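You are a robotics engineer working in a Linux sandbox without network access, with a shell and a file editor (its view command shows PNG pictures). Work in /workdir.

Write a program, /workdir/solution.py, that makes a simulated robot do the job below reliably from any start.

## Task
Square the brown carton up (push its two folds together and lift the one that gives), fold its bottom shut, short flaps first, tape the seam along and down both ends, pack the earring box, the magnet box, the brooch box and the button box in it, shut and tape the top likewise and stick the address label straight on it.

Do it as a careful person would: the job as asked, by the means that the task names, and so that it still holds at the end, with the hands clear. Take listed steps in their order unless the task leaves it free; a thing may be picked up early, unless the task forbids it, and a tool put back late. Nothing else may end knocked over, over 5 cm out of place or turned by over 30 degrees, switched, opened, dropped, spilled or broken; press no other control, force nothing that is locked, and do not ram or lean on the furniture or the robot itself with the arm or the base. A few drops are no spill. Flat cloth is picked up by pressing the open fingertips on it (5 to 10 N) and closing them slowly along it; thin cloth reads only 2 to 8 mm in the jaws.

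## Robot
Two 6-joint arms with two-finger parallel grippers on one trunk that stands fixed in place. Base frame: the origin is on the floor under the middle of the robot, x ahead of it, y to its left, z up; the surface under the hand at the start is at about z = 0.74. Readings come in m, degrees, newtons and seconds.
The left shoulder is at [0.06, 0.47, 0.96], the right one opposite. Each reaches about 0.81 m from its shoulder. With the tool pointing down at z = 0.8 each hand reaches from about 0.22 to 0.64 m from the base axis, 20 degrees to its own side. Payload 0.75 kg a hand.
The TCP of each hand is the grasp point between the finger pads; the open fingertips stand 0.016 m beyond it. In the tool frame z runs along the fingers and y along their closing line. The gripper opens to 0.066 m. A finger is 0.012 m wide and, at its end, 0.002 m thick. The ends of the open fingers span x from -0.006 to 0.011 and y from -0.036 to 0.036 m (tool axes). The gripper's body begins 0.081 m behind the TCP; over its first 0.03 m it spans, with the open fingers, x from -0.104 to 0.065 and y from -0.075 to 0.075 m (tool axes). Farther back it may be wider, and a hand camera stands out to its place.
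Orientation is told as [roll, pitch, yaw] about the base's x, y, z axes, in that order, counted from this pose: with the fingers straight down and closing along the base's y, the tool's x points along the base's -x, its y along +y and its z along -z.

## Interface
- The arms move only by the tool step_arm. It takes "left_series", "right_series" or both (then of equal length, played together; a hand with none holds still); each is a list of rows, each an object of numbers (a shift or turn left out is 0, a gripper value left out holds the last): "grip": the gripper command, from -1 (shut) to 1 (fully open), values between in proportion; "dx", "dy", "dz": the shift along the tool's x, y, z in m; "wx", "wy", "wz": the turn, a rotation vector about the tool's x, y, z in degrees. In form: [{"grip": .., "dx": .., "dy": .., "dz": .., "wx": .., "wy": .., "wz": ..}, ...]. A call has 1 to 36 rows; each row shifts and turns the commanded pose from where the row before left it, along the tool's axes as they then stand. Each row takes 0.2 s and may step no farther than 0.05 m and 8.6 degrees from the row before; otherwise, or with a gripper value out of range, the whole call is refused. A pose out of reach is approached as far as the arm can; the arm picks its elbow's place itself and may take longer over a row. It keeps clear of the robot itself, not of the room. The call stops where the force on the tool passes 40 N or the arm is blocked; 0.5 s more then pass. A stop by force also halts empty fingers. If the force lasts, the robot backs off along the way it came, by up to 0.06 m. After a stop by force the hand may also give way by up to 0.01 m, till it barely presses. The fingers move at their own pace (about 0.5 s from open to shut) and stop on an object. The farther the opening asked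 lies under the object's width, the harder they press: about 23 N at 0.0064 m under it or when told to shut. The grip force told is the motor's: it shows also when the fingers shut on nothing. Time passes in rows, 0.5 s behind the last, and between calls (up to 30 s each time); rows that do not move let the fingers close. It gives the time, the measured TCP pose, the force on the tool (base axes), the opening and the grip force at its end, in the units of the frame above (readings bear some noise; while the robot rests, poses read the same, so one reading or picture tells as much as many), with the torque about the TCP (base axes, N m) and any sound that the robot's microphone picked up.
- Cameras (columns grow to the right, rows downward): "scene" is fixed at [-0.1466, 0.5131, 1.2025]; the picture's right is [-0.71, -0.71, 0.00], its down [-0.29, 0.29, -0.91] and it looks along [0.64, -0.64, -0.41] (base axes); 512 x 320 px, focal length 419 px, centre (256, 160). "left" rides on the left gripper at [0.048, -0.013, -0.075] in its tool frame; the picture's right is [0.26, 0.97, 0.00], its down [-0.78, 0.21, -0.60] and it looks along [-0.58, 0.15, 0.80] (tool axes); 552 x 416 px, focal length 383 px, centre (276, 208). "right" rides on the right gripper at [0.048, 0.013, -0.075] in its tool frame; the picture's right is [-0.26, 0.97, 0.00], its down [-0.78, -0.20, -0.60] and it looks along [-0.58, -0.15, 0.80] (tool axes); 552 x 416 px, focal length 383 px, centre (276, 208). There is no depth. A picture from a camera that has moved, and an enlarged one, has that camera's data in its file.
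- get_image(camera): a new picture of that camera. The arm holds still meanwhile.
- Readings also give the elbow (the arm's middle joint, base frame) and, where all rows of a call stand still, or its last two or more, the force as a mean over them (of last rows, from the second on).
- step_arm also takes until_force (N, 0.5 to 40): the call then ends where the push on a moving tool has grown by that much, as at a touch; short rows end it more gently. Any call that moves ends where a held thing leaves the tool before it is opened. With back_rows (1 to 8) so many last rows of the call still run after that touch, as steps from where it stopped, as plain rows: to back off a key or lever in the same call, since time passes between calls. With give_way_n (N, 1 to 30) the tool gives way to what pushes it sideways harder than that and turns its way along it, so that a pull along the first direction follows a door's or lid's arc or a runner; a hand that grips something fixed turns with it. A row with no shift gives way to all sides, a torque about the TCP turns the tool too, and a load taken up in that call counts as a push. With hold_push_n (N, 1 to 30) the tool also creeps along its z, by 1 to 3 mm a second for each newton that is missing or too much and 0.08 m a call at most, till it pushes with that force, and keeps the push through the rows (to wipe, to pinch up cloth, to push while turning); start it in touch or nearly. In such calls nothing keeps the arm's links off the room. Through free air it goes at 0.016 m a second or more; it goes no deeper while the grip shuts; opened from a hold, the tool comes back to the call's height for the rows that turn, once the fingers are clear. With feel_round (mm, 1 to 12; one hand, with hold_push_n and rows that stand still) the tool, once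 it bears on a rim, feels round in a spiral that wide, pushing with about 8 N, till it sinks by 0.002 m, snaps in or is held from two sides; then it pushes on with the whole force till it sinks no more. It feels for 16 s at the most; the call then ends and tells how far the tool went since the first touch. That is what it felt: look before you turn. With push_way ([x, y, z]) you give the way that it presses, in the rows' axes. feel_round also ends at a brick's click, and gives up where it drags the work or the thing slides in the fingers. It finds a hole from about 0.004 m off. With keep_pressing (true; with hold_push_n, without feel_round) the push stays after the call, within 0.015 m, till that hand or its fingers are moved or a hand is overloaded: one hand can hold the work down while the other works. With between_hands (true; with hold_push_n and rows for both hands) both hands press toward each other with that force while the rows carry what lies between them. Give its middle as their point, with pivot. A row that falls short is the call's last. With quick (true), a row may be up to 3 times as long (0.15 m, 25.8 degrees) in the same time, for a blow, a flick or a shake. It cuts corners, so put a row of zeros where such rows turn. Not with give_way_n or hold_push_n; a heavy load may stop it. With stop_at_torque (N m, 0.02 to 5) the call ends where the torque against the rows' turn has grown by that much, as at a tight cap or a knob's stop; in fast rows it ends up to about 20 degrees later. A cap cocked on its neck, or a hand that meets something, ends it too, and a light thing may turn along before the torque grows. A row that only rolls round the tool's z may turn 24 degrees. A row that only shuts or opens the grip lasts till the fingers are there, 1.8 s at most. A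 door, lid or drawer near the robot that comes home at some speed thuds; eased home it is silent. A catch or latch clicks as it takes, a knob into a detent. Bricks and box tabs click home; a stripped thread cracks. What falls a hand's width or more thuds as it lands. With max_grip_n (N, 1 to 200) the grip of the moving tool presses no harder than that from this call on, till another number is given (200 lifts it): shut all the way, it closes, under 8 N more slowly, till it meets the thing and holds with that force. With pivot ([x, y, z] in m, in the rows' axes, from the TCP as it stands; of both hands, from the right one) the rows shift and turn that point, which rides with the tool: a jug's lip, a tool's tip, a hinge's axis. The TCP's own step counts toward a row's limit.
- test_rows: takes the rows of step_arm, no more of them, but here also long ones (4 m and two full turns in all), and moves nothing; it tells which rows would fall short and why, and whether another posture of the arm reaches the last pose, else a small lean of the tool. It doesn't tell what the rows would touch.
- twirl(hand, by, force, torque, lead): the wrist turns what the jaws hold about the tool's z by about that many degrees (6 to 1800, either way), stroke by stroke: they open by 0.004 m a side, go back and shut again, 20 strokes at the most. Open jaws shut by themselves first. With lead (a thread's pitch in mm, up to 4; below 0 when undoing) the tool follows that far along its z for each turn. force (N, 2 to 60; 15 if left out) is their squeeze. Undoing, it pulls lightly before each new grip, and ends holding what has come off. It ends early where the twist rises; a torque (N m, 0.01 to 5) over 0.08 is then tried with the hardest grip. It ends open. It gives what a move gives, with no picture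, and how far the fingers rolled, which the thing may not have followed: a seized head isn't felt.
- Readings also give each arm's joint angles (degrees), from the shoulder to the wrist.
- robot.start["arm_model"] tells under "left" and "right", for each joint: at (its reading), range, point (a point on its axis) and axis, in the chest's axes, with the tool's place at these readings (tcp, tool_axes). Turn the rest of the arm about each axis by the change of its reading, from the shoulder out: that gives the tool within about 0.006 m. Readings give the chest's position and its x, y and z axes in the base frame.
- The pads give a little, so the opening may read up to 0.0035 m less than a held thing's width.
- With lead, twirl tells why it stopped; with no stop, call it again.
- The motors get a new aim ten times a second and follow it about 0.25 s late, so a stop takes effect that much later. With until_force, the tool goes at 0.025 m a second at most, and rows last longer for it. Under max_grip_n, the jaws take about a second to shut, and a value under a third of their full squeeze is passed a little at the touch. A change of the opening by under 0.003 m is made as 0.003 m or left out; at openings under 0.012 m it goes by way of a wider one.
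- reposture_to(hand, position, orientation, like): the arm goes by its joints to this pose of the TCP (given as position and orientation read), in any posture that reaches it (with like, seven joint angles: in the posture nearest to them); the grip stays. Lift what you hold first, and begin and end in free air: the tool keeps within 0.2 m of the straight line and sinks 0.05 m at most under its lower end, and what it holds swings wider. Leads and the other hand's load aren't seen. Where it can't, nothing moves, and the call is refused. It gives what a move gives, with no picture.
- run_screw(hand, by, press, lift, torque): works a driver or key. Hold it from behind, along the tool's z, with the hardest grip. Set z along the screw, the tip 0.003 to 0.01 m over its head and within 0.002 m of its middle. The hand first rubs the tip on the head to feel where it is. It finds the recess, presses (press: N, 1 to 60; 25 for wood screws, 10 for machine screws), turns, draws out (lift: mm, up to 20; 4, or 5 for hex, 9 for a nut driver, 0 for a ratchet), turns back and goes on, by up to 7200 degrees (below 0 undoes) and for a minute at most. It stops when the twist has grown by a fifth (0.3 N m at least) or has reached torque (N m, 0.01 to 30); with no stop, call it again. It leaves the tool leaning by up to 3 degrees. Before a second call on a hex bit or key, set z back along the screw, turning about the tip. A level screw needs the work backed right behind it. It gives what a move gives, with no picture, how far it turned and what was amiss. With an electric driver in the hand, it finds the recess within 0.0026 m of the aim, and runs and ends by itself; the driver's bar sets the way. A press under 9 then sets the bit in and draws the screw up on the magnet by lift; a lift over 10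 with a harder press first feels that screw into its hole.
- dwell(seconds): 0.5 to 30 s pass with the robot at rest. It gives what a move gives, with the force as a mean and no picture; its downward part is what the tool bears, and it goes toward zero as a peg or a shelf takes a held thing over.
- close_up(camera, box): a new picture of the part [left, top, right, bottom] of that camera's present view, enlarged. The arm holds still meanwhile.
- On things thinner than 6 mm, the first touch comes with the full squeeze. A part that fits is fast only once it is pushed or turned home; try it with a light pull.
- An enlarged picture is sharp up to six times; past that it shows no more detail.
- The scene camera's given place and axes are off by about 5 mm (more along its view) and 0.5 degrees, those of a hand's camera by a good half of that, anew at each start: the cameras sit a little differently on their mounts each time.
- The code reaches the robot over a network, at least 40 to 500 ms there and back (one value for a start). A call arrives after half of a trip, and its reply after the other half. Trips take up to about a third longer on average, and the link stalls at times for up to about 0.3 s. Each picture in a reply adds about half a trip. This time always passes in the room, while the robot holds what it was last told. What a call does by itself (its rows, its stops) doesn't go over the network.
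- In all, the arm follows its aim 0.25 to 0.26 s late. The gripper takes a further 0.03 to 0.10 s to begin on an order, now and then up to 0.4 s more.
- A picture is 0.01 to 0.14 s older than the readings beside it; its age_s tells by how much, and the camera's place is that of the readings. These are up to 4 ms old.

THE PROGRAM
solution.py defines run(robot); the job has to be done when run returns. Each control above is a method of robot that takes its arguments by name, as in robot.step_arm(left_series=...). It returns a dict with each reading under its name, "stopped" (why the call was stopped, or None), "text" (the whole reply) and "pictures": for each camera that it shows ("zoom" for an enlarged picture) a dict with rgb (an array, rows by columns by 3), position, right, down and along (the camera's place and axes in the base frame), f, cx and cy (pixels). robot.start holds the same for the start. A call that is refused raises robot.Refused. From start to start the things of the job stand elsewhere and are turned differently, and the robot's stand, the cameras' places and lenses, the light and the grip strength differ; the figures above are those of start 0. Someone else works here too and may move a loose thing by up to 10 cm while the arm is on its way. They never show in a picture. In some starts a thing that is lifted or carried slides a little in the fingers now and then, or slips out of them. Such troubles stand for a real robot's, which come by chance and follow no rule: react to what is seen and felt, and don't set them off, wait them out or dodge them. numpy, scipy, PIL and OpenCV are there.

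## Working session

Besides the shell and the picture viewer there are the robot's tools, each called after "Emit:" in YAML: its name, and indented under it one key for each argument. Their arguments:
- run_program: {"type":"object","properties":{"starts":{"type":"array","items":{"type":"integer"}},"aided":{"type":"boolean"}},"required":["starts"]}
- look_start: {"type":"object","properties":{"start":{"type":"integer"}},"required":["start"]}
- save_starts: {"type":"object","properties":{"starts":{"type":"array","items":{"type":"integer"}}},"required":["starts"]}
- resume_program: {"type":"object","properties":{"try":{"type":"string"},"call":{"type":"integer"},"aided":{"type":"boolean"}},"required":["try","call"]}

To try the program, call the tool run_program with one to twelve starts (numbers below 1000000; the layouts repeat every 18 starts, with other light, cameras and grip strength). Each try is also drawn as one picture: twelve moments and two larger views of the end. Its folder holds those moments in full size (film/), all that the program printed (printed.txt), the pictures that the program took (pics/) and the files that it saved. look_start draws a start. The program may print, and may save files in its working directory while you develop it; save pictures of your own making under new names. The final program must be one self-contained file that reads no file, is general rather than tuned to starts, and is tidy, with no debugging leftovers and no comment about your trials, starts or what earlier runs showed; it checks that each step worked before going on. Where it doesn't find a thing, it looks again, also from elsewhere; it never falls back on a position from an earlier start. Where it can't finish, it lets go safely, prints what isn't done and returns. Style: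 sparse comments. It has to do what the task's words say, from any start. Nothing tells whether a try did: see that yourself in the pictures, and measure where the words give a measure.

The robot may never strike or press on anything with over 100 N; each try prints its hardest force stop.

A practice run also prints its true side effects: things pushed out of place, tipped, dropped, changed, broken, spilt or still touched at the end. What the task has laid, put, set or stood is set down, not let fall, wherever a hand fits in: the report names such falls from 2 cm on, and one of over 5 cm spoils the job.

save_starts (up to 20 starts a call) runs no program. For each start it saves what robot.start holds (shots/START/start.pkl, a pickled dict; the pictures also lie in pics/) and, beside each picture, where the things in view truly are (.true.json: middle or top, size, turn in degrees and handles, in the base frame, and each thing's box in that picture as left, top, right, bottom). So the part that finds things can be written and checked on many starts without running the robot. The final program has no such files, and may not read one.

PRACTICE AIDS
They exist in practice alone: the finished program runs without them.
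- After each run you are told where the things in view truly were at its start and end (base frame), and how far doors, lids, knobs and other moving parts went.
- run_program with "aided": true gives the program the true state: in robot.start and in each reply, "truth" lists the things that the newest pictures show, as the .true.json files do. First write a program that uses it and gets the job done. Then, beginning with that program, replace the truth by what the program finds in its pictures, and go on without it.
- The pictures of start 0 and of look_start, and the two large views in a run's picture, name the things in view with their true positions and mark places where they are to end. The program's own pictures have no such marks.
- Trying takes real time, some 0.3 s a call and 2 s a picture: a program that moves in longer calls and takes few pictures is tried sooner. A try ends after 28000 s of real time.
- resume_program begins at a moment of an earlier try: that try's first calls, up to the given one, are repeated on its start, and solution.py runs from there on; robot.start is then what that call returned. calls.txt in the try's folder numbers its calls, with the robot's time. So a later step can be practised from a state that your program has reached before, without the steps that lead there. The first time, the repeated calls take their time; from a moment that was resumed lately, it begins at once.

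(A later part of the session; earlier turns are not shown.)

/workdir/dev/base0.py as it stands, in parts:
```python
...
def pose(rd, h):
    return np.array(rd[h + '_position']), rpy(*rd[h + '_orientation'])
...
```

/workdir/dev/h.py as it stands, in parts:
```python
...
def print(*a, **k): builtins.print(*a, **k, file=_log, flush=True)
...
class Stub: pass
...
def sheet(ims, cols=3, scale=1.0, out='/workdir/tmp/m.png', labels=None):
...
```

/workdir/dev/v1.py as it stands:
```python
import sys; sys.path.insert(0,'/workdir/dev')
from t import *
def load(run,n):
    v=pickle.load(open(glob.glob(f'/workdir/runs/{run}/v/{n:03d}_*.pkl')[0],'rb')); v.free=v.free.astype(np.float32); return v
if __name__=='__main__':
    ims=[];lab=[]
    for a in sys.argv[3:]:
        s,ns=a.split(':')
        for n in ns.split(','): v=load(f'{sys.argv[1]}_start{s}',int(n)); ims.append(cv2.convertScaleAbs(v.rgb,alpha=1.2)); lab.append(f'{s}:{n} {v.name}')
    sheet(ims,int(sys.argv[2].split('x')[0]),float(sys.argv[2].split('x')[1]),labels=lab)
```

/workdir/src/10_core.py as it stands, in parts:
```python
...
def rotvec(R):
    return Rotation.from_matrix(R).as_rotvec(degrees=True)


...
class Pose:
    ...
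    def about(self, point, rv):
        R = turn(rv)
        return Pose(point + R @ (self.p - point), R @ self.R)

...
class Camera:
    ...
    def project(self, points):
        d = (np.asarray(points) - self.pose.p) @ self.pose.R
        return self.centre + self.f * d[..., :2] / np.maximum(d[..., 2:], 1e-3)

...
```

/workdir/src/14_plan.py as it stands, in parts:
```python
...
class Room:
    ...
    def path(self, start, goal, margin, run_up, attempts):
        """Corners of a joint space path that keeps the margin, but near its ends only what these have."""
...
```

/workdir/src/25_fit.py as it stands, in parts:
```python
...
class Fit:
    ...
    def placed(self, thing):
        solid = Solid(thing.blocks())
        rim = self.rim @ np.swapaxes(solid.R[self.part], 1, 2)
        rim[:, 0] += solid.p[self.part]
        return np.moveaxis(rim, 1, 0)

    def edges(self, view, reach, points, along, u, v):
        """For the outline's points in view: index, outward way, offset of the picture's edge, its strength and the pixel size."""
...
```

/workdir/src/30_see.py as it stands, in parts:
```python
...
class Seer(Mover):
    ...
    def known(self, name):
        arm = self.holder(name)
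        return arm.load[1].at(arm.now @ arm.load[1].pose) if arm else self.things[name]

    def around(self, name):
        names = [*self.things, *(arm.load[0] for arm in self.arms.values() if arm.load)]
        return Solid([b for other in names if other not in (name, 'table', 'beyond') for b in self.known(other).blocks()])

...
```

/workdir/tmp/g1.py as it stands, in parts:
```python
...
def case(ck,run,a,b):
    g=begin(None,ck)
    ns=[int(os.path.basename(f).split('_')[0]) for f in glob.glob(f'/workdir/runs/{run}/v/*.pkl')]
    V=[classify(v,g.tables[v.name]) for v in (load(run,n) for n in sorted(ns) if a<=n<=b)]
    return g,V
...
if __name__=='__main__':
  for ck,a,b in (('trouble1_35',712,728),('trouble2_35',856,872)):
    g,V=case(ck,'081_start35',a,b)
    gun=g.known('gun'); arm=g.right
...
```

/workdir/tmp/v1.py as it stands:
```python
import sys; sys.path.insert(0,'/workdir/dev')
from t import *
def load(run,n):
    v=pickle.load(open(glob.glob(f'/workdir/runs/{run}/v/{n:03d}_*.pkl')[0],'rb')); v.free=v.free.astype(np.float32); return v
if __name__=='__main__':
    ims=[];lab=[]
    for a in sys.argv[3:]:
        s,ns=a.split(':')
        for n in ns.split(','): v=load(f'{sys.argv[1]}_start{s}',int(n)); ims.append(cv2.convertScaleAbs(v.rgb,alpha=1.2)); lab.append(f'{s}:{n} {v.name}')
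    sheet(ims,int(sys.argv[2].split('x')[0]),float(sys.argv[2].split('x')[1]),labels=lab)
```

View /workdir/tmp/m.png

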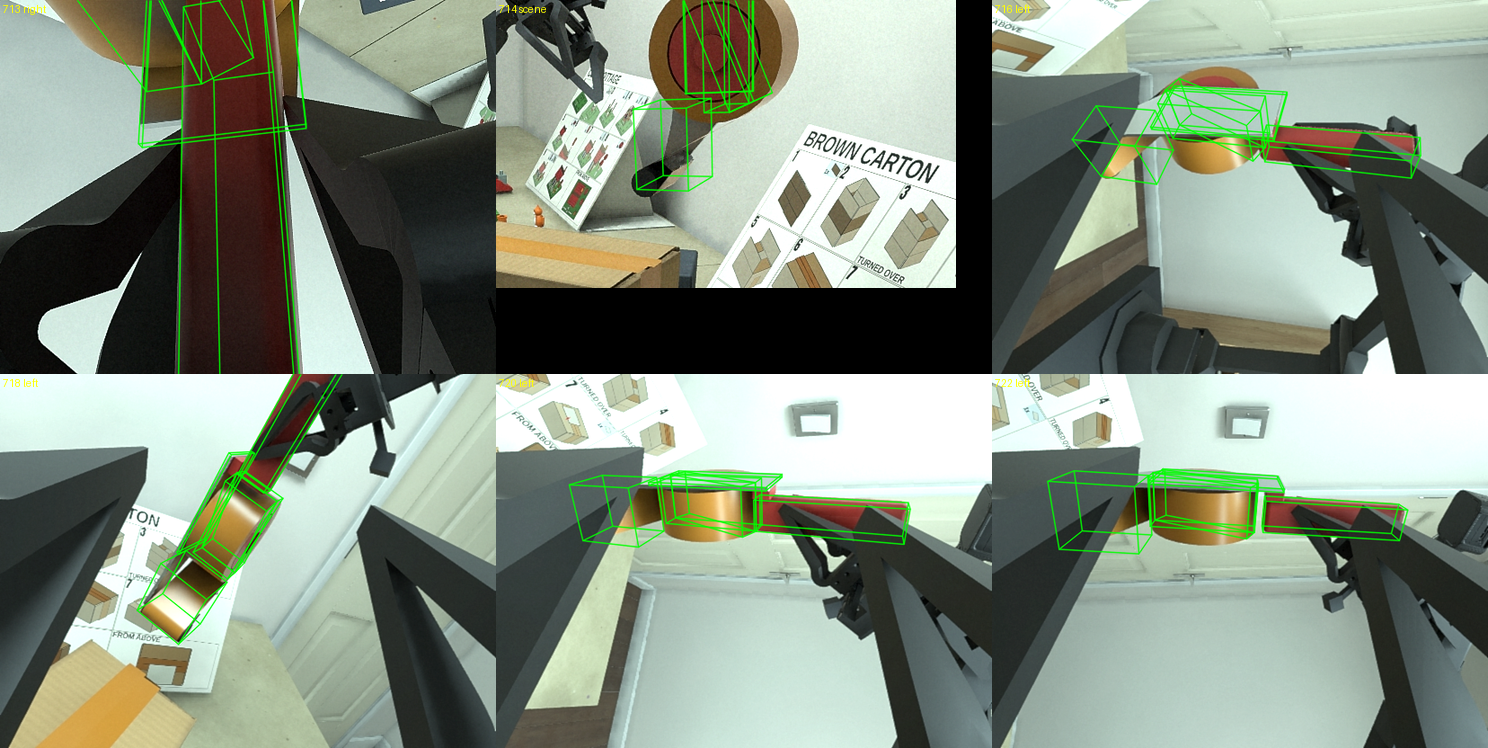

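```bash
cd /workdir && for s in 21 24 26 28 29 31 35; do echo -n "$s: "; grep -h "obs .* gun \[" runs/081_start$s/log.txt | awk '{split($4,a,","); z=a[3]+0; if (z>900) printf "%s(%s %s) ", $8, $2,$7}'; echo; done
cat > tmp/g2.py <<'EOF'
import sys; sys.path.insert(0,'/workdir/tmp')
from g1 import *
g,V=case('trouble1_35','081_start35',712,728)
gun=g.known('gun'); arm=g.right
guess=gun.at(gun.pose+gun.pose.R[:,0]*0.015)
f=Fit(guess,V,g.around('gun'),(0.008,0.003,0.008,4,8,4),arm.now)
rim=f.placed(f.thing); ims=[]
for v in V:
    idx,out,off,st,px=f.edges(v,0.004,*rim)
    p=f.part[idx]; s=''
    for name,sel in (('handle',p==0),('roll',p>2)):
        s+=f' {name} n{sel.sum()} str {st[sel].mean() if sel.any() else 0:.2f} off {np.abs(off[sel]).mean()*1000 if sel.any() else 0:.1f}'
    print(v.n,v.name,s)
    w=Stub(); w.rgb=np.dstack([v.tints['red'],v.tints['orange'],v.tints['orange']*0]).copy(); w.n=v.n; w.name=v.name
    for q,t in zip(v.project(rim[0][idx]),st): cv2.circle(w.rgb,tuple(np.round(q).astype(int)),2,(255,255,255) if t>0.3 else (0,100,255),-1)
    ims.append(w)
sheet(ims[:6],3,0.9)
EOF
python3 tmp/g2.py
```

```text
21: a0.68/97(#310-313 d7) a0.60/72(#375-378 d8) a0.67/96(#432-436 d5) a0.55/79(#505-508 d8) 
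24: a0.85/103(#601-605 d4) a0.86/114(#680-684 d6) a0.78/123(#979-982 d5) a0.80/122(#1047-1050 d8) 
26: a0.84/110(#282-283 d6) a0.67/84(#351-354 d5) a0.83/141(#780-781 d4) a0.70/126(#857-858 d13) a0.68/109(#889-894 d6) a0.84/88(#958-961 d6) 
28: a0.79/87(#455-458 d6) a0.56/146(#523-528 d11) a0.87/120(#896-900 d4) a0.81/122(#964-969 d6) a0.82/116(#978-981 d9) 
29: a0.74/129(#504-510 d7) a0.74/79(#582-585 d8) a0.76/121(#898-903 d1) a0.72/167(#908-913 d7) a0.76/129(#935-937 d3) a0.58/165(#998-1004 d4) a0.74/156(#1066-1072 d4) a0.59/176(#1135-1140 d6) a0.79/121(#1182-1185 d6) a0.48/356(#1252-1268 d14) a0.66/179(#1280-1286 d6) 
31: a0.86/108(#398-401 d27) a0.86/102(#466-469 d6) a0.87/130(#782-786 d22) a0.76/119(#857-862 d4) 
35: a0.81/86(#643-647 d4) a0.43/327(#713-728 d13) a0.60/144(#744-751 d19) a0.75/89(#784-787 d6) a0.47/339(#857-872 d12) a0.65/141(#888-895 d10) a0.70/134(#1222-1226 d3) a0.68/171(#1291-1296 d9) 
713 right  handle n4 str 1.00 off 1.0 roll n11 str 0.10 off 3.0
714 scene  handle n0 str 0.00 off 0.0 roll n34 str 0.89 off 3.7
716 left  handle n3 str 1.00 off 2.6 roll n36 str 0.81 off 2.9
718 left  handle n9 str 0.89 off 1.5 roll n41 str 0.67 off 4.1
720 left  handle n11 str 0.87 off 2.3 roll n30 str 0.59 off 2.1
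722 left  handle n12 str 0.71 off 2.1 roll n32 str 0.59 off 3.2
724 left  handle n6 str 0.83 off 3.2 roll n28 str 0.98 off 0.4
726 left  handle n12 str 0.78 off 2.6 roll n41 str 0.70 off 4.0
728 left  handle n6 str 1.00 off 2.8 roll n35 str 0.79 off 3.2
```

View /workdir/tmp/m.png

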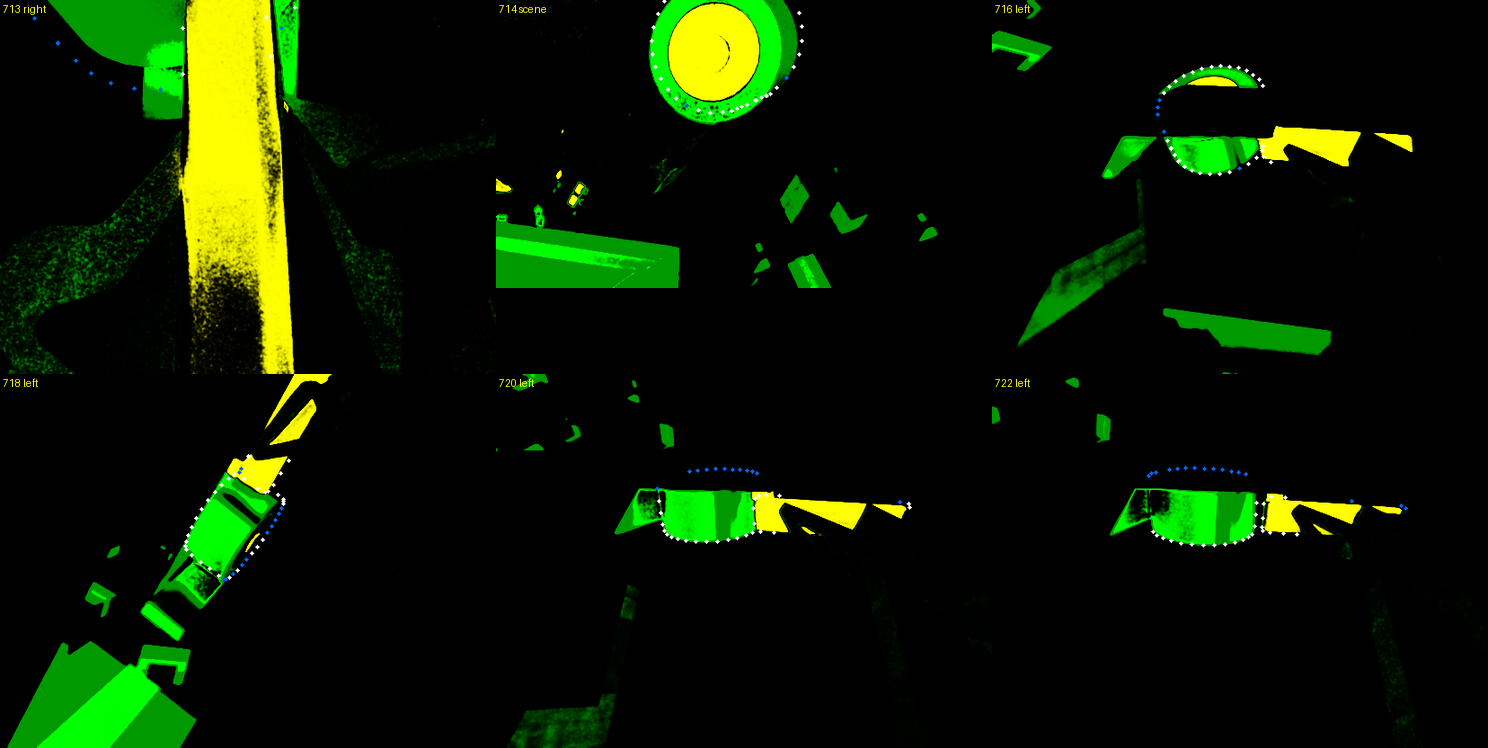

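```bash
cd /workdir && cat > tmp/g2.py <<'EOF'
import sys; sys.path.insert(0,'/workdir/tmp')
from g1 import *
g,V=case('trouble1_35','081_start35',712,728)
gun=g.known('gun'); arm=g.right
print(V[0].truth.get('red tape gun'), V[-1].truth.get('red tape gun'), sep='\n')
for name,W in (('all',V),('first2',V[:2]),('first3',V[:3]),('left',V[2:])):
    R=[]
    for slid,swing,inpl in product((0,0.02,0.04),(0,),(0,-7,7,-14,14)):
        guess=gun.at(gun.pose.about(arm.now.p,arm.now.R[:,1]*swing+gun.pose.R[:,2]*inpl)+gun.pose.R[:,0]*slid)
        f=Fit(guess,W,g.around('gun'),(0.015,0.01,0.015,10,10,10),arm.now); R.append((f.score,slid,swing,inpl,f))
    R.sort(key=lambda r:-r[0])
    for sc,slid,swing,inpl,f in R[:2]:
        d=(arm.now@GUN_GRIP.inv).inv@f.thing.pose
        print(name,round(sc),slid,swing,inpl,round(f.agreement,2),len(f.hits),'TCP in gun',np.round(f.thing.pose.inv@arm.now.p*1000), np.round(rotvec(d.R),1),'roll c',np.round(f.thing.pose@vec(0.0366,0.009,0)*1000), 'c',np.round(g.gauge.inv@f.thing.pose.p*1000))
EOF
python3 tmp/g2.py
```

```text
{'name': 'red tape gun', 'centre': [0.504, -0.237, 1.138], 'size': [0.307, 0.125, 0.058], 'yaw': -16.0, 'tilt': 92, 'foot_top_z': [0.98, 1.297], 'handles': [[0.485, -0.222, 1.23]], 'n': 713}
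{'name': 'red tape gun', 'centre': [0.504, -0.238, 1.15], 'size': [0.307, 0.125, 0.058], 'yaw': -7.0, 'tilt': 93, 'foot_top_z': [0.99, 1.309], 'handles': [[0.482, -0.225, 1.241]], 'n': 728}
all 31 0.02 0 14 0.48 346 TCP in gun [-70. -18.  -1.] [ 3.1  1.  -6. ] roll c [ 524. -234. 1108.] c [ 504. -236. 1145.]
all 29 0.04 0 7 0.48 347 TCP in gun [-70. -18.  -1.] [ 3.1  1.1 -6.1] roll c [ 524. -234. 1108.] c [ 504. -236. 1145.]
first2 22 0 0 -14 0.79 48 TCP in gun [-76. -18.  -2.] [ 2.9  0.1 -7.2] roll c [ 521. -235. 1101.] c [ 502. -237. 1138.]
first2 21 0.02 0 0 0.79 46 TCP in gun [-77. -17.  -3.] [ 2.8  0.6 -6.9] roll c [ 522. -235. 1100.] c [ 502. -237. 1138.]
first3 38 0 0 0 0.78 92 TCP in gun [-76. -17.  -1.] [ 1.4 -0.8 -6.3] roll c [ 523. -235. 1101.] c [ 503. -237. 1138.]
first3 38 0 0 -7 0.78 92 TCP in gun [-76. -17.  -0.] [ 1.4 -0.8 -6.4] roll c [ 523. -235. 1101.] c [ 503. -237. 1139.]
left 39 0.02 0 14 0.52 297 TCP in gun [-68. -21.  -2.] [ 3.1  1.  -6.7] roll c [ 525. -236. 1109.] c [ 505. -239. 1146.]
left 37 0.04 0 7 0.52 297 TCP in gun [-69. -21.  -2.] [ 3.1  1.  -6.7] roll c [ 525. -236. 1109.] c [ 505. -239. 1146.]
```

```bash
cd /workdir && sed -n 178,212p runs/081_start21/log.txt | cut -c1-200; cat > tmp/g3.py <<'EOF'
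import sys; sys.path.insert(0,'/workdir/tmp')
from g1 import *
g,V=case('trouble3_21','081_start21',510,537)
print([(v.n,v.name) for v in V])
for v in V:
    t=v.truth.get('red tape gun')
    if t: print(t); break
print(g.gun_home.p, g.things.get('gun') and g.things['gun'].pose.p, g.things['leaflet'].pose.p, g.things['carton'].pose.p)
sheet([up(v,0.8) for v in V[:12]],4,0.85)
EOF
python3 tmp/g3.py; ls ck | grep _21
```

```text
   obs #505-508 gun [539,-243,1144] yaw -36 d8 a0.55/79 s1.6 err [1,-2,-4] 1s
#508 put the tape gun back: [0, 0, 0] {r: (38, 25)} 0s
   STOP 509 stopped in row 21 (right hand): the held thing left the tool; the commanded pose is now the measured one
   TEXT 509 ['heard: thud']
TROUBLE 509 seal Trouble('a move stopped short: stopped in row 21 (right hand): the held thing left the tool; the commanded pose is now the measured one')
      at seal > stow_gun > return_gun > enter > travel > play
MARK trouble3_21 call 509 081_start21
   obs #512-537 gun [550,-332,773] yaw 85 d0 a0.20/92 s12.0 err [-128,26,-27] 8.5 15s
TROUBLE 537 find_load Trouble('the gun is not to be seen')
      at find_load > observe
   obs #538-539 carton [420,-134,866] yaw -39 roll 0 [88,82,73,96,105,1,0,0,-1] d22 a0.71/160 s1.5 err [-1,-1,0] 0.3 [0,-8,-17,6,15,0,0,0,0] 2s
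== seal 539 1086.8 05:00
      tape right [ 9.    9.    9.    9.    9.    9.    9.    9.    9.    8.98 -0.45  0.51  0.66] [0 0 0 0 0 0 0 0 0 0 1 2 2]
   TEXT 541 ["right hand out of reach, approached as far as the arm can: row 24 (row 24: the arm can't take that pose from this posture; short by 0.015 m and 4.0 degrees)"]
TROUBLE 542 seal Trouble('a move stopped short: out of reach')
      at seal > is_taped > tape_on > look_at > travel > play
   obs #544-555 carton [420,-134,866] yaw -39 roll 0 [88,82,73,112,105,0,0,1,-1] d21 a0.72/852 s0.7 err [0,-1,0] 0.2 [0,-9,-17,22,15,-1,0,0,-1] 13s
== seal 555 1133.1 05:03
      tape left [0.52 0.57 0.66 0.67 0.65 0.74 0.75 0.76 0.8  0.78 0.8  0.84 0.82] [4 4 4 4 4 4 4 4 4 4 4 4 4]
      tape right [ 0.51  0.41  0.37  0.3   0.29  0.31  0.34  0.31  0.32  0.23  0.12 -0.01 -0.13] [2 3 3 4 4 4 4 4 4 4 4 4 3]
      tape scene [0.85 0.86 0.91] [3 3 2]
      tape left [0.79 0.76 0.3 ] [3 3 4]
      tape left [0.44 0.41 0.48] [4 4 4]
      tape right [0.42 0.35 0.39] [4 4 4]
   obs #567-568 carton [420,-134,865] yaw -39 roll 0 [88,90,90,90,90,1,-1,1,-1] d1 a0.86/165 s1.3 err [0,-1,-1] 0.2  0s
#569 pick the tape gun up: [0, 42] {r: (18, 27)} 0s
   unm #572-573 gun [550,-332,773] yaw 85 d0 a0.00/40 s2.0 err [-128,26,-27] 8.5 0s
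   MOVED?
   obs #574-597 gun [550,-332,773] yaw 85 d0 a0.38/432 s2.1 err [-128,26,-27] 8.5 17s
TROUBLE 597 seal Trouble('the gun is not to be seen')
      at seal > stow_gun > take_gun > reach > follow > observe
   obs #599-600 carton [420,-134,865] yaw -39 roll 0 [88,90,90,90,90,1,0,1,-1] d1 a0.89/98 s1.7 err [-1,-1,-1] 0.3  0s
UNDONE ['tape the bottom', 'turn the carton over', 'pack the boxes', 'fold the top shut', 'tape the top', 'stick the label on'] 600 1238.0 05:08 cpu 120
[(512, 'right'), (513, 'scene'), (516, 'right'), (517, 'scene'), (519, 'right'), (520, 'scene'), (522, 'right'), (523, 'scene'), (525, 'right'), (526, 'scene'), (529, 'right'), (530, 'scene'), (533, 'right'), (534, 'scene'), (536, 'right'), (537, 'scene')]
{'name': 'red tape gun', 'centre': [0.672, -0.357, 0.794], 'size': [0.307, 0.125, 0.058], 'yaw': 77.0, 'tilt': 61, 'foot_top_z': [0.679, 0.909], 'handles': [[0.659, -0.45, 0.777]], 'n': 512}
[ 0.5221 -0.5558  0.7729] None [ 0.6667 -0.1459  0.74  ] [ 0.4186 -0.138   0.8662]
clear_21.pkl
see_21.pkl
shut_21.pkl
stand_21.pkl
trouble1_21.pkl
trouble2_21.pkl
trouble3_21.pkl
```

View /workdir/tmp/m.png

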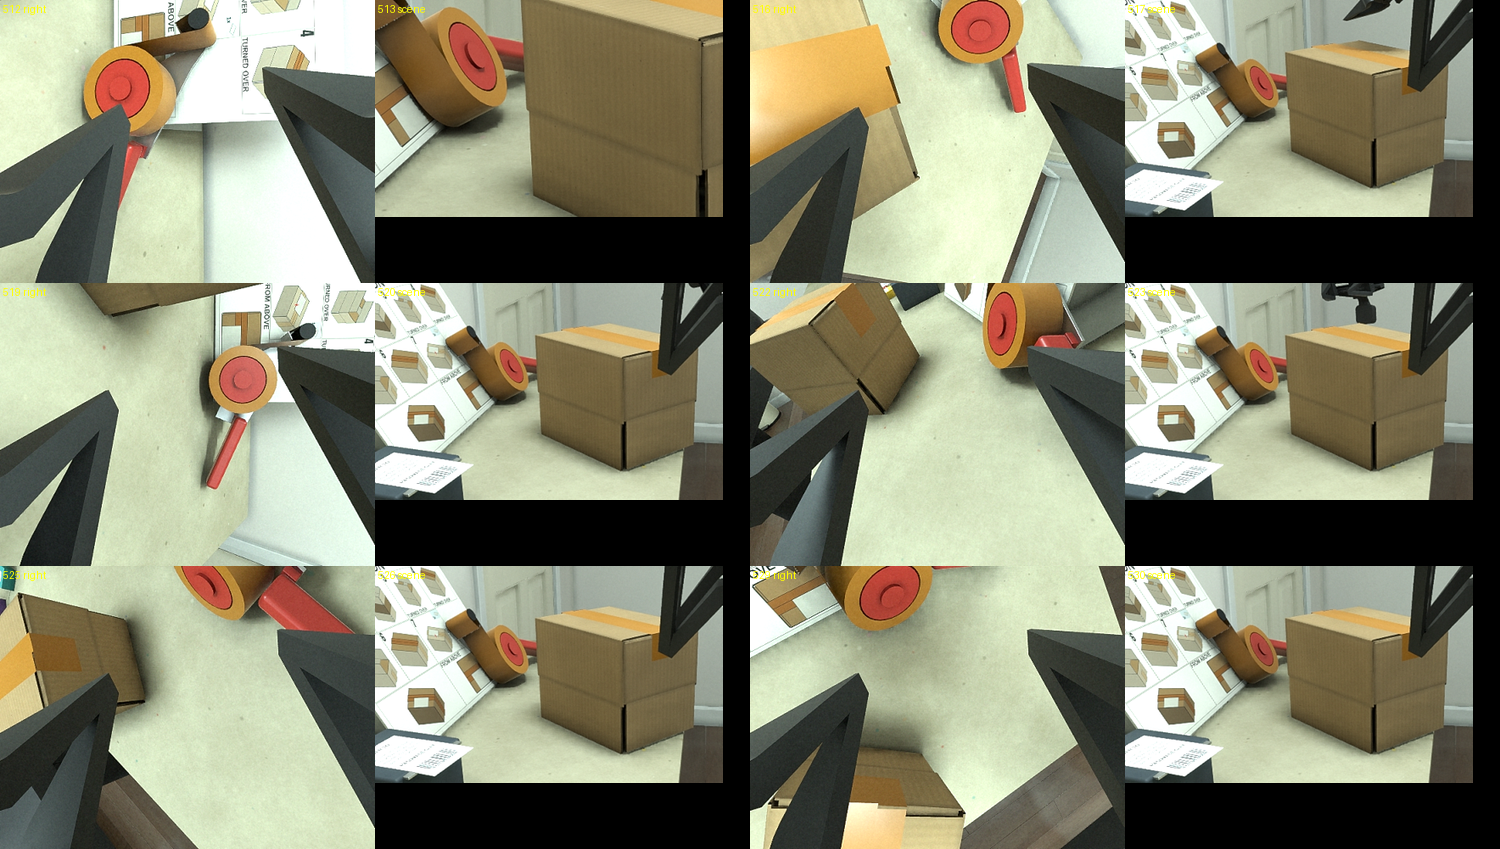

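```bash
cd /workdir && grep -H "left the tool" runs/0[6-8]*/log.txt | grep STOP | cut -c1-120; echo; sed -n 296,322p runs/081_start35/log.txt | cut -c1-190; cat src/14_plan.py
```

```text
runs/063_start0/log.txt:   STOP 349 stopped in row 34 (right hand): the held thing left the tool; the commanded pose is 
runs/081_start21/log.txt:   STOP 63 stopped in row 4 (left hand): the held thing left the tool; the commanded pose is no
runs/081_start21/log.txt:   STOP 509 stopped in row 21 (right hand): the held thing left the tool; the commanded pose is
runs/081_start35/log.txt:   STOP 1200 stopped in row 7 (right hand): the held thing left the tool; the commanded pose is

   obs #1183-1185 carton [401,-135,791] yaw -45 roll -180 [88,90,90,90,90,53,90,52,83] d7 a0.78/118 s1.3 err [-1,-1,2] 0.2 [0,0,0,0,0,2,2,3,-6] 0s
#1186 pick the tape gun up: [0, 42] {r: (37, 23)} 0s
   unm #1190-1192 gun [493,-521,768] yaw 12 d0 a0.89/58 s1.1 err [-3,-1,1] -0.2 0s
#1199 hold the gun up: [0.13, 0.09, 80] {r: (57, 40)} 0s
   STOP 1200 stopped in row 7 (right hand): the held thing left the tool; the commanded pose is now the measured one
   TEXT 1200 ['heard: thud']
TROUBLE 1200 seal2 Trouble('a move stopped short: stopped in row 7 (right hand): the held thing left the tool; the commanded pose is now the measured one')
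      at seal > tape > sight_gun > enter > travel > play
MARK trouble3_35 call 1200 081_start35
   obs #1204-1205 gun [465,-551,769] yaw 39 d98 a0.90/73 s1.4 err [-2,-1,1] 0.4 0s
   TEXT 1207 ["left hand out of reach, approached as far as the arm can: row 25 (row 25: the arm can't take that pose from this posture; short by 0.006 m and 3.0 degrees)"]
   obs #1206-1208 carton [401,-135,791] yaw -45 roll -180 [88,90,90,90,90,53,90,52,83] d0 a0.94/60 s6.2 err [-1,-1,2] 0.3 [0,0,0,0,0,2,2,3,-6] 3s
TROUBLE 1208 w Trouble('a move stopped short: out of reach')
      at observe > look_at > travel > play
== seal2 1208 1945.5 05:50
#1209 pick the tape gun up: [0, 42] {r: (35, 23)} 0s
   unm #1211-1213 gun [465,-551,769] yaw 38 d2 a0.74/47 s1.3 err [-3,-1,1] -0.3 0s
#1219 hold the gun up: [0.13, 0.09, 80] {r: (57, 40)} 0s
   obs #1222-1226 gun [510,-241,1088] yaw -47 d3 a0.70/134 s1.1 err [-2,0,-2] 1s
#1227 tape the seam: [] {r: (25, 26)} 0s
   unm #1230-1230 carton [402,-135,790] yaw -45 roll -180 [88,90,90,90,90,53,90,53,83] d2 a0.78/99 s1.7 err [0,-1,1] -0.3  0s
#1233 hold the carton: [-0.06, 42] {l: (27, 19)} 0s
   TEXT 1239 ['heard: rip']
      [121.  -0. -42.] [110.  -2. -44.] 9 0.0224 [17.5  2.7 -4.1]
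   TEXT 1242 ['heard: rip']
      [121.  -0. -22.] [108.  -4. -27.] 9 0.0228 [  3.9  -2.8 -12.2]
   TEXT 1243 ['heard: rip']


# ---------------------------------------------------------------- planning

class Room:
    """What one arm has to keep clear of; only its fingers and their load may meet what it is to touch."""

    def __init__(self, rig, hand, touch=(), instead=None, beside=None):
        self.arm = rig.arms[hand]
        blocks = {name: thing.blocks() for name, thing in {**rig.things, **(instead or {})}.items() if thing}
        self.everything = Solid([b for group in blocks.values() for b in group])
        self.untouchable = Solid([b for name, group in blocks.items() if name not in touch for b in group])
        other = rig.arms[HANDS[1 - HANDS.index(hand)]]
        beside = [other.q] if beside is None else beside
        self.others = [[np.concatenate(part) for part in zip(*(other.body(q - offset) for q in beside))] for offset in (0, other.offset)]
        self.trunk = Solid(blocks['robot'])

    def clearance(self, qs, gap=None):
        centres, radii = self.arm.body(np.atleast_2d(qs), gap)
        gaps = [solid.distance(centres[:, part].reshape(-1, 3)).reshape(len(centres), -1) - radii[part]
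                for solid, part in ((self.everything, np.s_[:27]), (self.untouchable, np.s_[27:]))]
        gaps.append(between((centres[:, :7], radii[:7]), (centres[:, 12:], radii[12:])))
        # The robot guards itself by its readings, so those need room as well.
        read = self.arm.body(np.atleast_2d(qs) - self.arm.offset, gap)[0]
        gaps.append(self.trunk.distance(read[:, 7:27].reshape(-1, 3)).reshape(len(read), -1) - radii[7:27] + 0.004)
        gaps += [between((mine, radii), other) - 0.008 for mine, other in zip((centres, read), self.others) if other]
        return np.hstack(gaps).min(1)

    def rate(self, poses, gap=None):
        """The better wrist posture for a way through the poses, as (score, joint angles); below 0 it can't be done."""
        best = -9.0, None
        for q in self.arm.postures(poses[0]):
            if self.arm.margin(q) < 0:
                continue
            qs = self.arm.track(poses, q)
            slack = min(self.arm.margin(qs) / 12, (self.arm.bend(qs).min() - 10) / 15, 1)
            if slack > max(best[0], 0) - 0.3:
                slack = min(slack, self.clearance(qs, gap).min() / 0.02)
                if slack > 0:
                    slack *= 1 - np.abs(q - self.arm.q).sum() / 4000
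            if slack > best[0]:
                best = slack, qs
        return best

    def path(self, start, goal, margin, run_up, attempts):
        """Corners of a joint space path that keeps the margin, but near its ends only what these have."""
        arm, rng = self.arm, np.random.default_rng(0)
        ends = np.array([start, goal])
        given = self.clearance(ends) - 0.002
        least = arm.uprightness(ends).min() - 0.2

        def free(a, b):
            qs = np.linspace(a, b, int(np.abs(b - a) @ arm.SWEEP / 0.015) + 2)
            way = np.abs(qs[:, None] - ends) @ arm.SWEEP
            need = np.minimum(given + 0.08 * way, np.maximum(given, 0.006) + 0.08 * np.maximum(way - run_up, 0)).min(1, initial=margin)
            return (all((self.clearance(qs[k::4]) >= need[k::4]).all() for k in range(min(4, len(qs))))
                    and arm.uprightness(qs).min() > least)

        def trace(tree, k):
            return [] if k is None else trace(tree, tree[k][1]) + [tree[k][0]]

        def grow(tree, to, reach):
            k = int((np.abs(np.array([node[0] for node in tree]) - to) @ arm.SWEEP).argmin())
            share = min(1.0, reach / (np.abs(to - tree[k][0]) @ arm.SWEEP + 1e-9))
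            q = tree[k][0] + (to - tree[k][0]) * share
            if free(tree[k][0], q):
                tree.append((q, k))
                return q

        if free(start, goal):
            return [start, goal]
        trees = [(start, None)], [(goal, None)]
        for attempt in range(attempts):
            mine, theirs = trees[attempt % 2], trees[1 - attempt % 2]
            if attempt < 16 or attempt % 6 < 2:
                near = mine[rng.integers(len(mine))][0]
                pose = arm.forward(near)
                to = arm.inverse(pose + rng.uniform(0.03, 0.1) * unit(Z - rng.random() * pose.R[:, 2] + rng.normal(size=3) * min(attempt / 60, 0.6)), near)
            else:
                spread = vec(15, 20, 20, 20, 20, 20) * rng.uniform(0.2, 1.5 + attempt / 300)
                to = start + (goal - start) * rng.integers(3) / 2 + rng.normal(size=6) * spread - vec(0, 10, 0, 0, 0, 0)
            q = grow(mine, np.clip(to, arm.LOW + vec(8, 60, 30, 8, 8, 8), arm.HIGH - 8), rng.choice([0.08, 0.25, 1.0]))
            if q is not None and grow(theirs, q, 9.0) is not None:
                corners = trace(trees[0], len(trees[0]) - 1) + trace(trees[1], len(trees[1]) - 1)[-2::-1]
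                for _ in range(40):
                    i, j = sorted(rng.integers(len(corners) - 1, size=2))
                    a, b = (corners[k] + (corners[k + 1] - corners[k]) * rng.random() for k in (i, j))
                    if i < j and len(corners) - (j - i) < 6 and free(a, b):
                        corners[i + 1:j + 1] = a, b
                    k = rng.integers(len(corners))
                    if 0 < k < len(corners) - 1 and free(corners[k - 1], corners[k + 1]):
                        del corners[k]
                return corners


def between(a, b):
    """For each sphere of a, the gap to the nearest sphere of b."""
    squares = (b[0] ** 2).sum(-1)[..., None] + (a[0] ** 2).sum(-1)[..., None, :] - 2 * b[0] @ np.swapaxes(a[0], -1, -2)
    return (np.sqrt(np.abs(squares)) - b[1][:, None]).min(-2) - a[1]


def each(value, hand):
    return value.get(hand) if isinstance(value, dict) else value


class Mover(Rig):
    """Adds moves that keep clear of the known things."""

    def __init__(self, robot):
        super().__init__(robot)
        self.things = fixtures(self)

    def travel(self, hand, q, gap=None):
        arm, room = self.arms[hand], Room(self, hand)
        pace = 0.024 if arm.load else 0.035
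        if gap is not None and abs(gap - arm.gap) > 0.003:
            for where in (arm.q, q, self.home(hand)):
                spare = [room.clearance(where, g)[0] for g in np.linspace(arm.gap, gap, 4)]
                if min(spare) > min(0.012, max(spare)) - 0.002:
                    break
            self.travel(hand, where)
            self.grip(hand, gap)
        # Now and then the arm strays from a way that passes through the straight wrist.
        for attempt in range(4):
            with suppress(Strayed):
                return None if np.array_equal(q, arm.q) else self.play({hand: self.route(room, q, pace)}, rest=1)
        raise Trouble(f'the {hand} arm does not follow its way')

    @staticmethod
    def route(room, q, pace):
        arm, track = room.arm, []
        corners = room.path(arm.q, q, 0.025, 0, 200) or room.path(arm.q, q, 0.023, 0.2, 1000) or room.path(arm.q, q, 0.01, 0.2, 3000)
        if corners is None:
            raise Trouble(f'no free way for the {arm.name} arm')
        arm.bias = np.zeros(6)
        for a, b in zip(corners, corners[1:]):
            tips = arm.body(np.linspace(a, b, 9))[0][:, 10:]
            length = np.linalg.norm(np.diff(tips, axis=0), axis=2).max(1).sum()
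            track += list(np.linspace(a, b, int(max(length / pace, np.abs(b - a).max() / (200 * pace))) + 2)[1:]) + [b]
        return track

    def choose(self, way, options, gap=None, touch=(), instead=None, beside=(), enough=0.85, least=0.0):
        """The best of the options (cost, *choices), for which way gives each hand's poses; as (choices, joint tracks)."""
        rooms, best = {}, (least, None)
        for cost, *choices in sorted(options, key=lambda option: option[0]):
            if best[1] and best[0] > enough * (1 - cost):
                break
            score, tracks, ways = 1 - cost, {}, way(*choices)
            for hand, poses in (ways or {}).items():
                if hand not in rooms:
                    rooms[hand] = Room(self, hand, touch, instead, beside)
                slack, tracks[hand] = rooms[hand].rate(poses, each(gap, hand))
                score = min(score, slack * (1 - cost))
                if score <= best[0]:
                    break
            if ways and score > best[0]:
                best = score, (choices, tracks)
        return best[1]

    def enter(self, way, options, what, gap=None, touch=(), instead=None, beside=(), enough=0.85):
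        """Goes to the first poses of the best option and gives its choices; the other arm makes room unless it works beside."""
        chosen = self.choose(way, options, gap, touch, instead, beside, enough)
        if chosen is None:
            raise Trouble(f'no way to {what}')
        choices, tracks = chosen
        for hand, other in (HANDS, HANDS[::-1]):
            if other in tracks and not len(beside):
                needed = tracks[other][:1] if hand in tracks else tracks[other]
                centres, radii = self.arms[other].body(needed)
                if between((centres, radii), self.arms[hand].body(self.arms[hand].q)).min() < 0.04:
                    self.withdraw(hand)
        for hand, qs in tracks.items():
            self.travel(hand, qs[0], each(gap, hand))
        return choices

    def home(self, hand):
        arm = self.arms[hand]
        return min(arm.postures(Pose((0.3, 0.36 * arm.side, 1.02), rpy(0, -25, 0))), key=lambda q: norm(q - arm.q))

    def withdraw(self, hand):
        self.travel(hand, self.home(hand))
```

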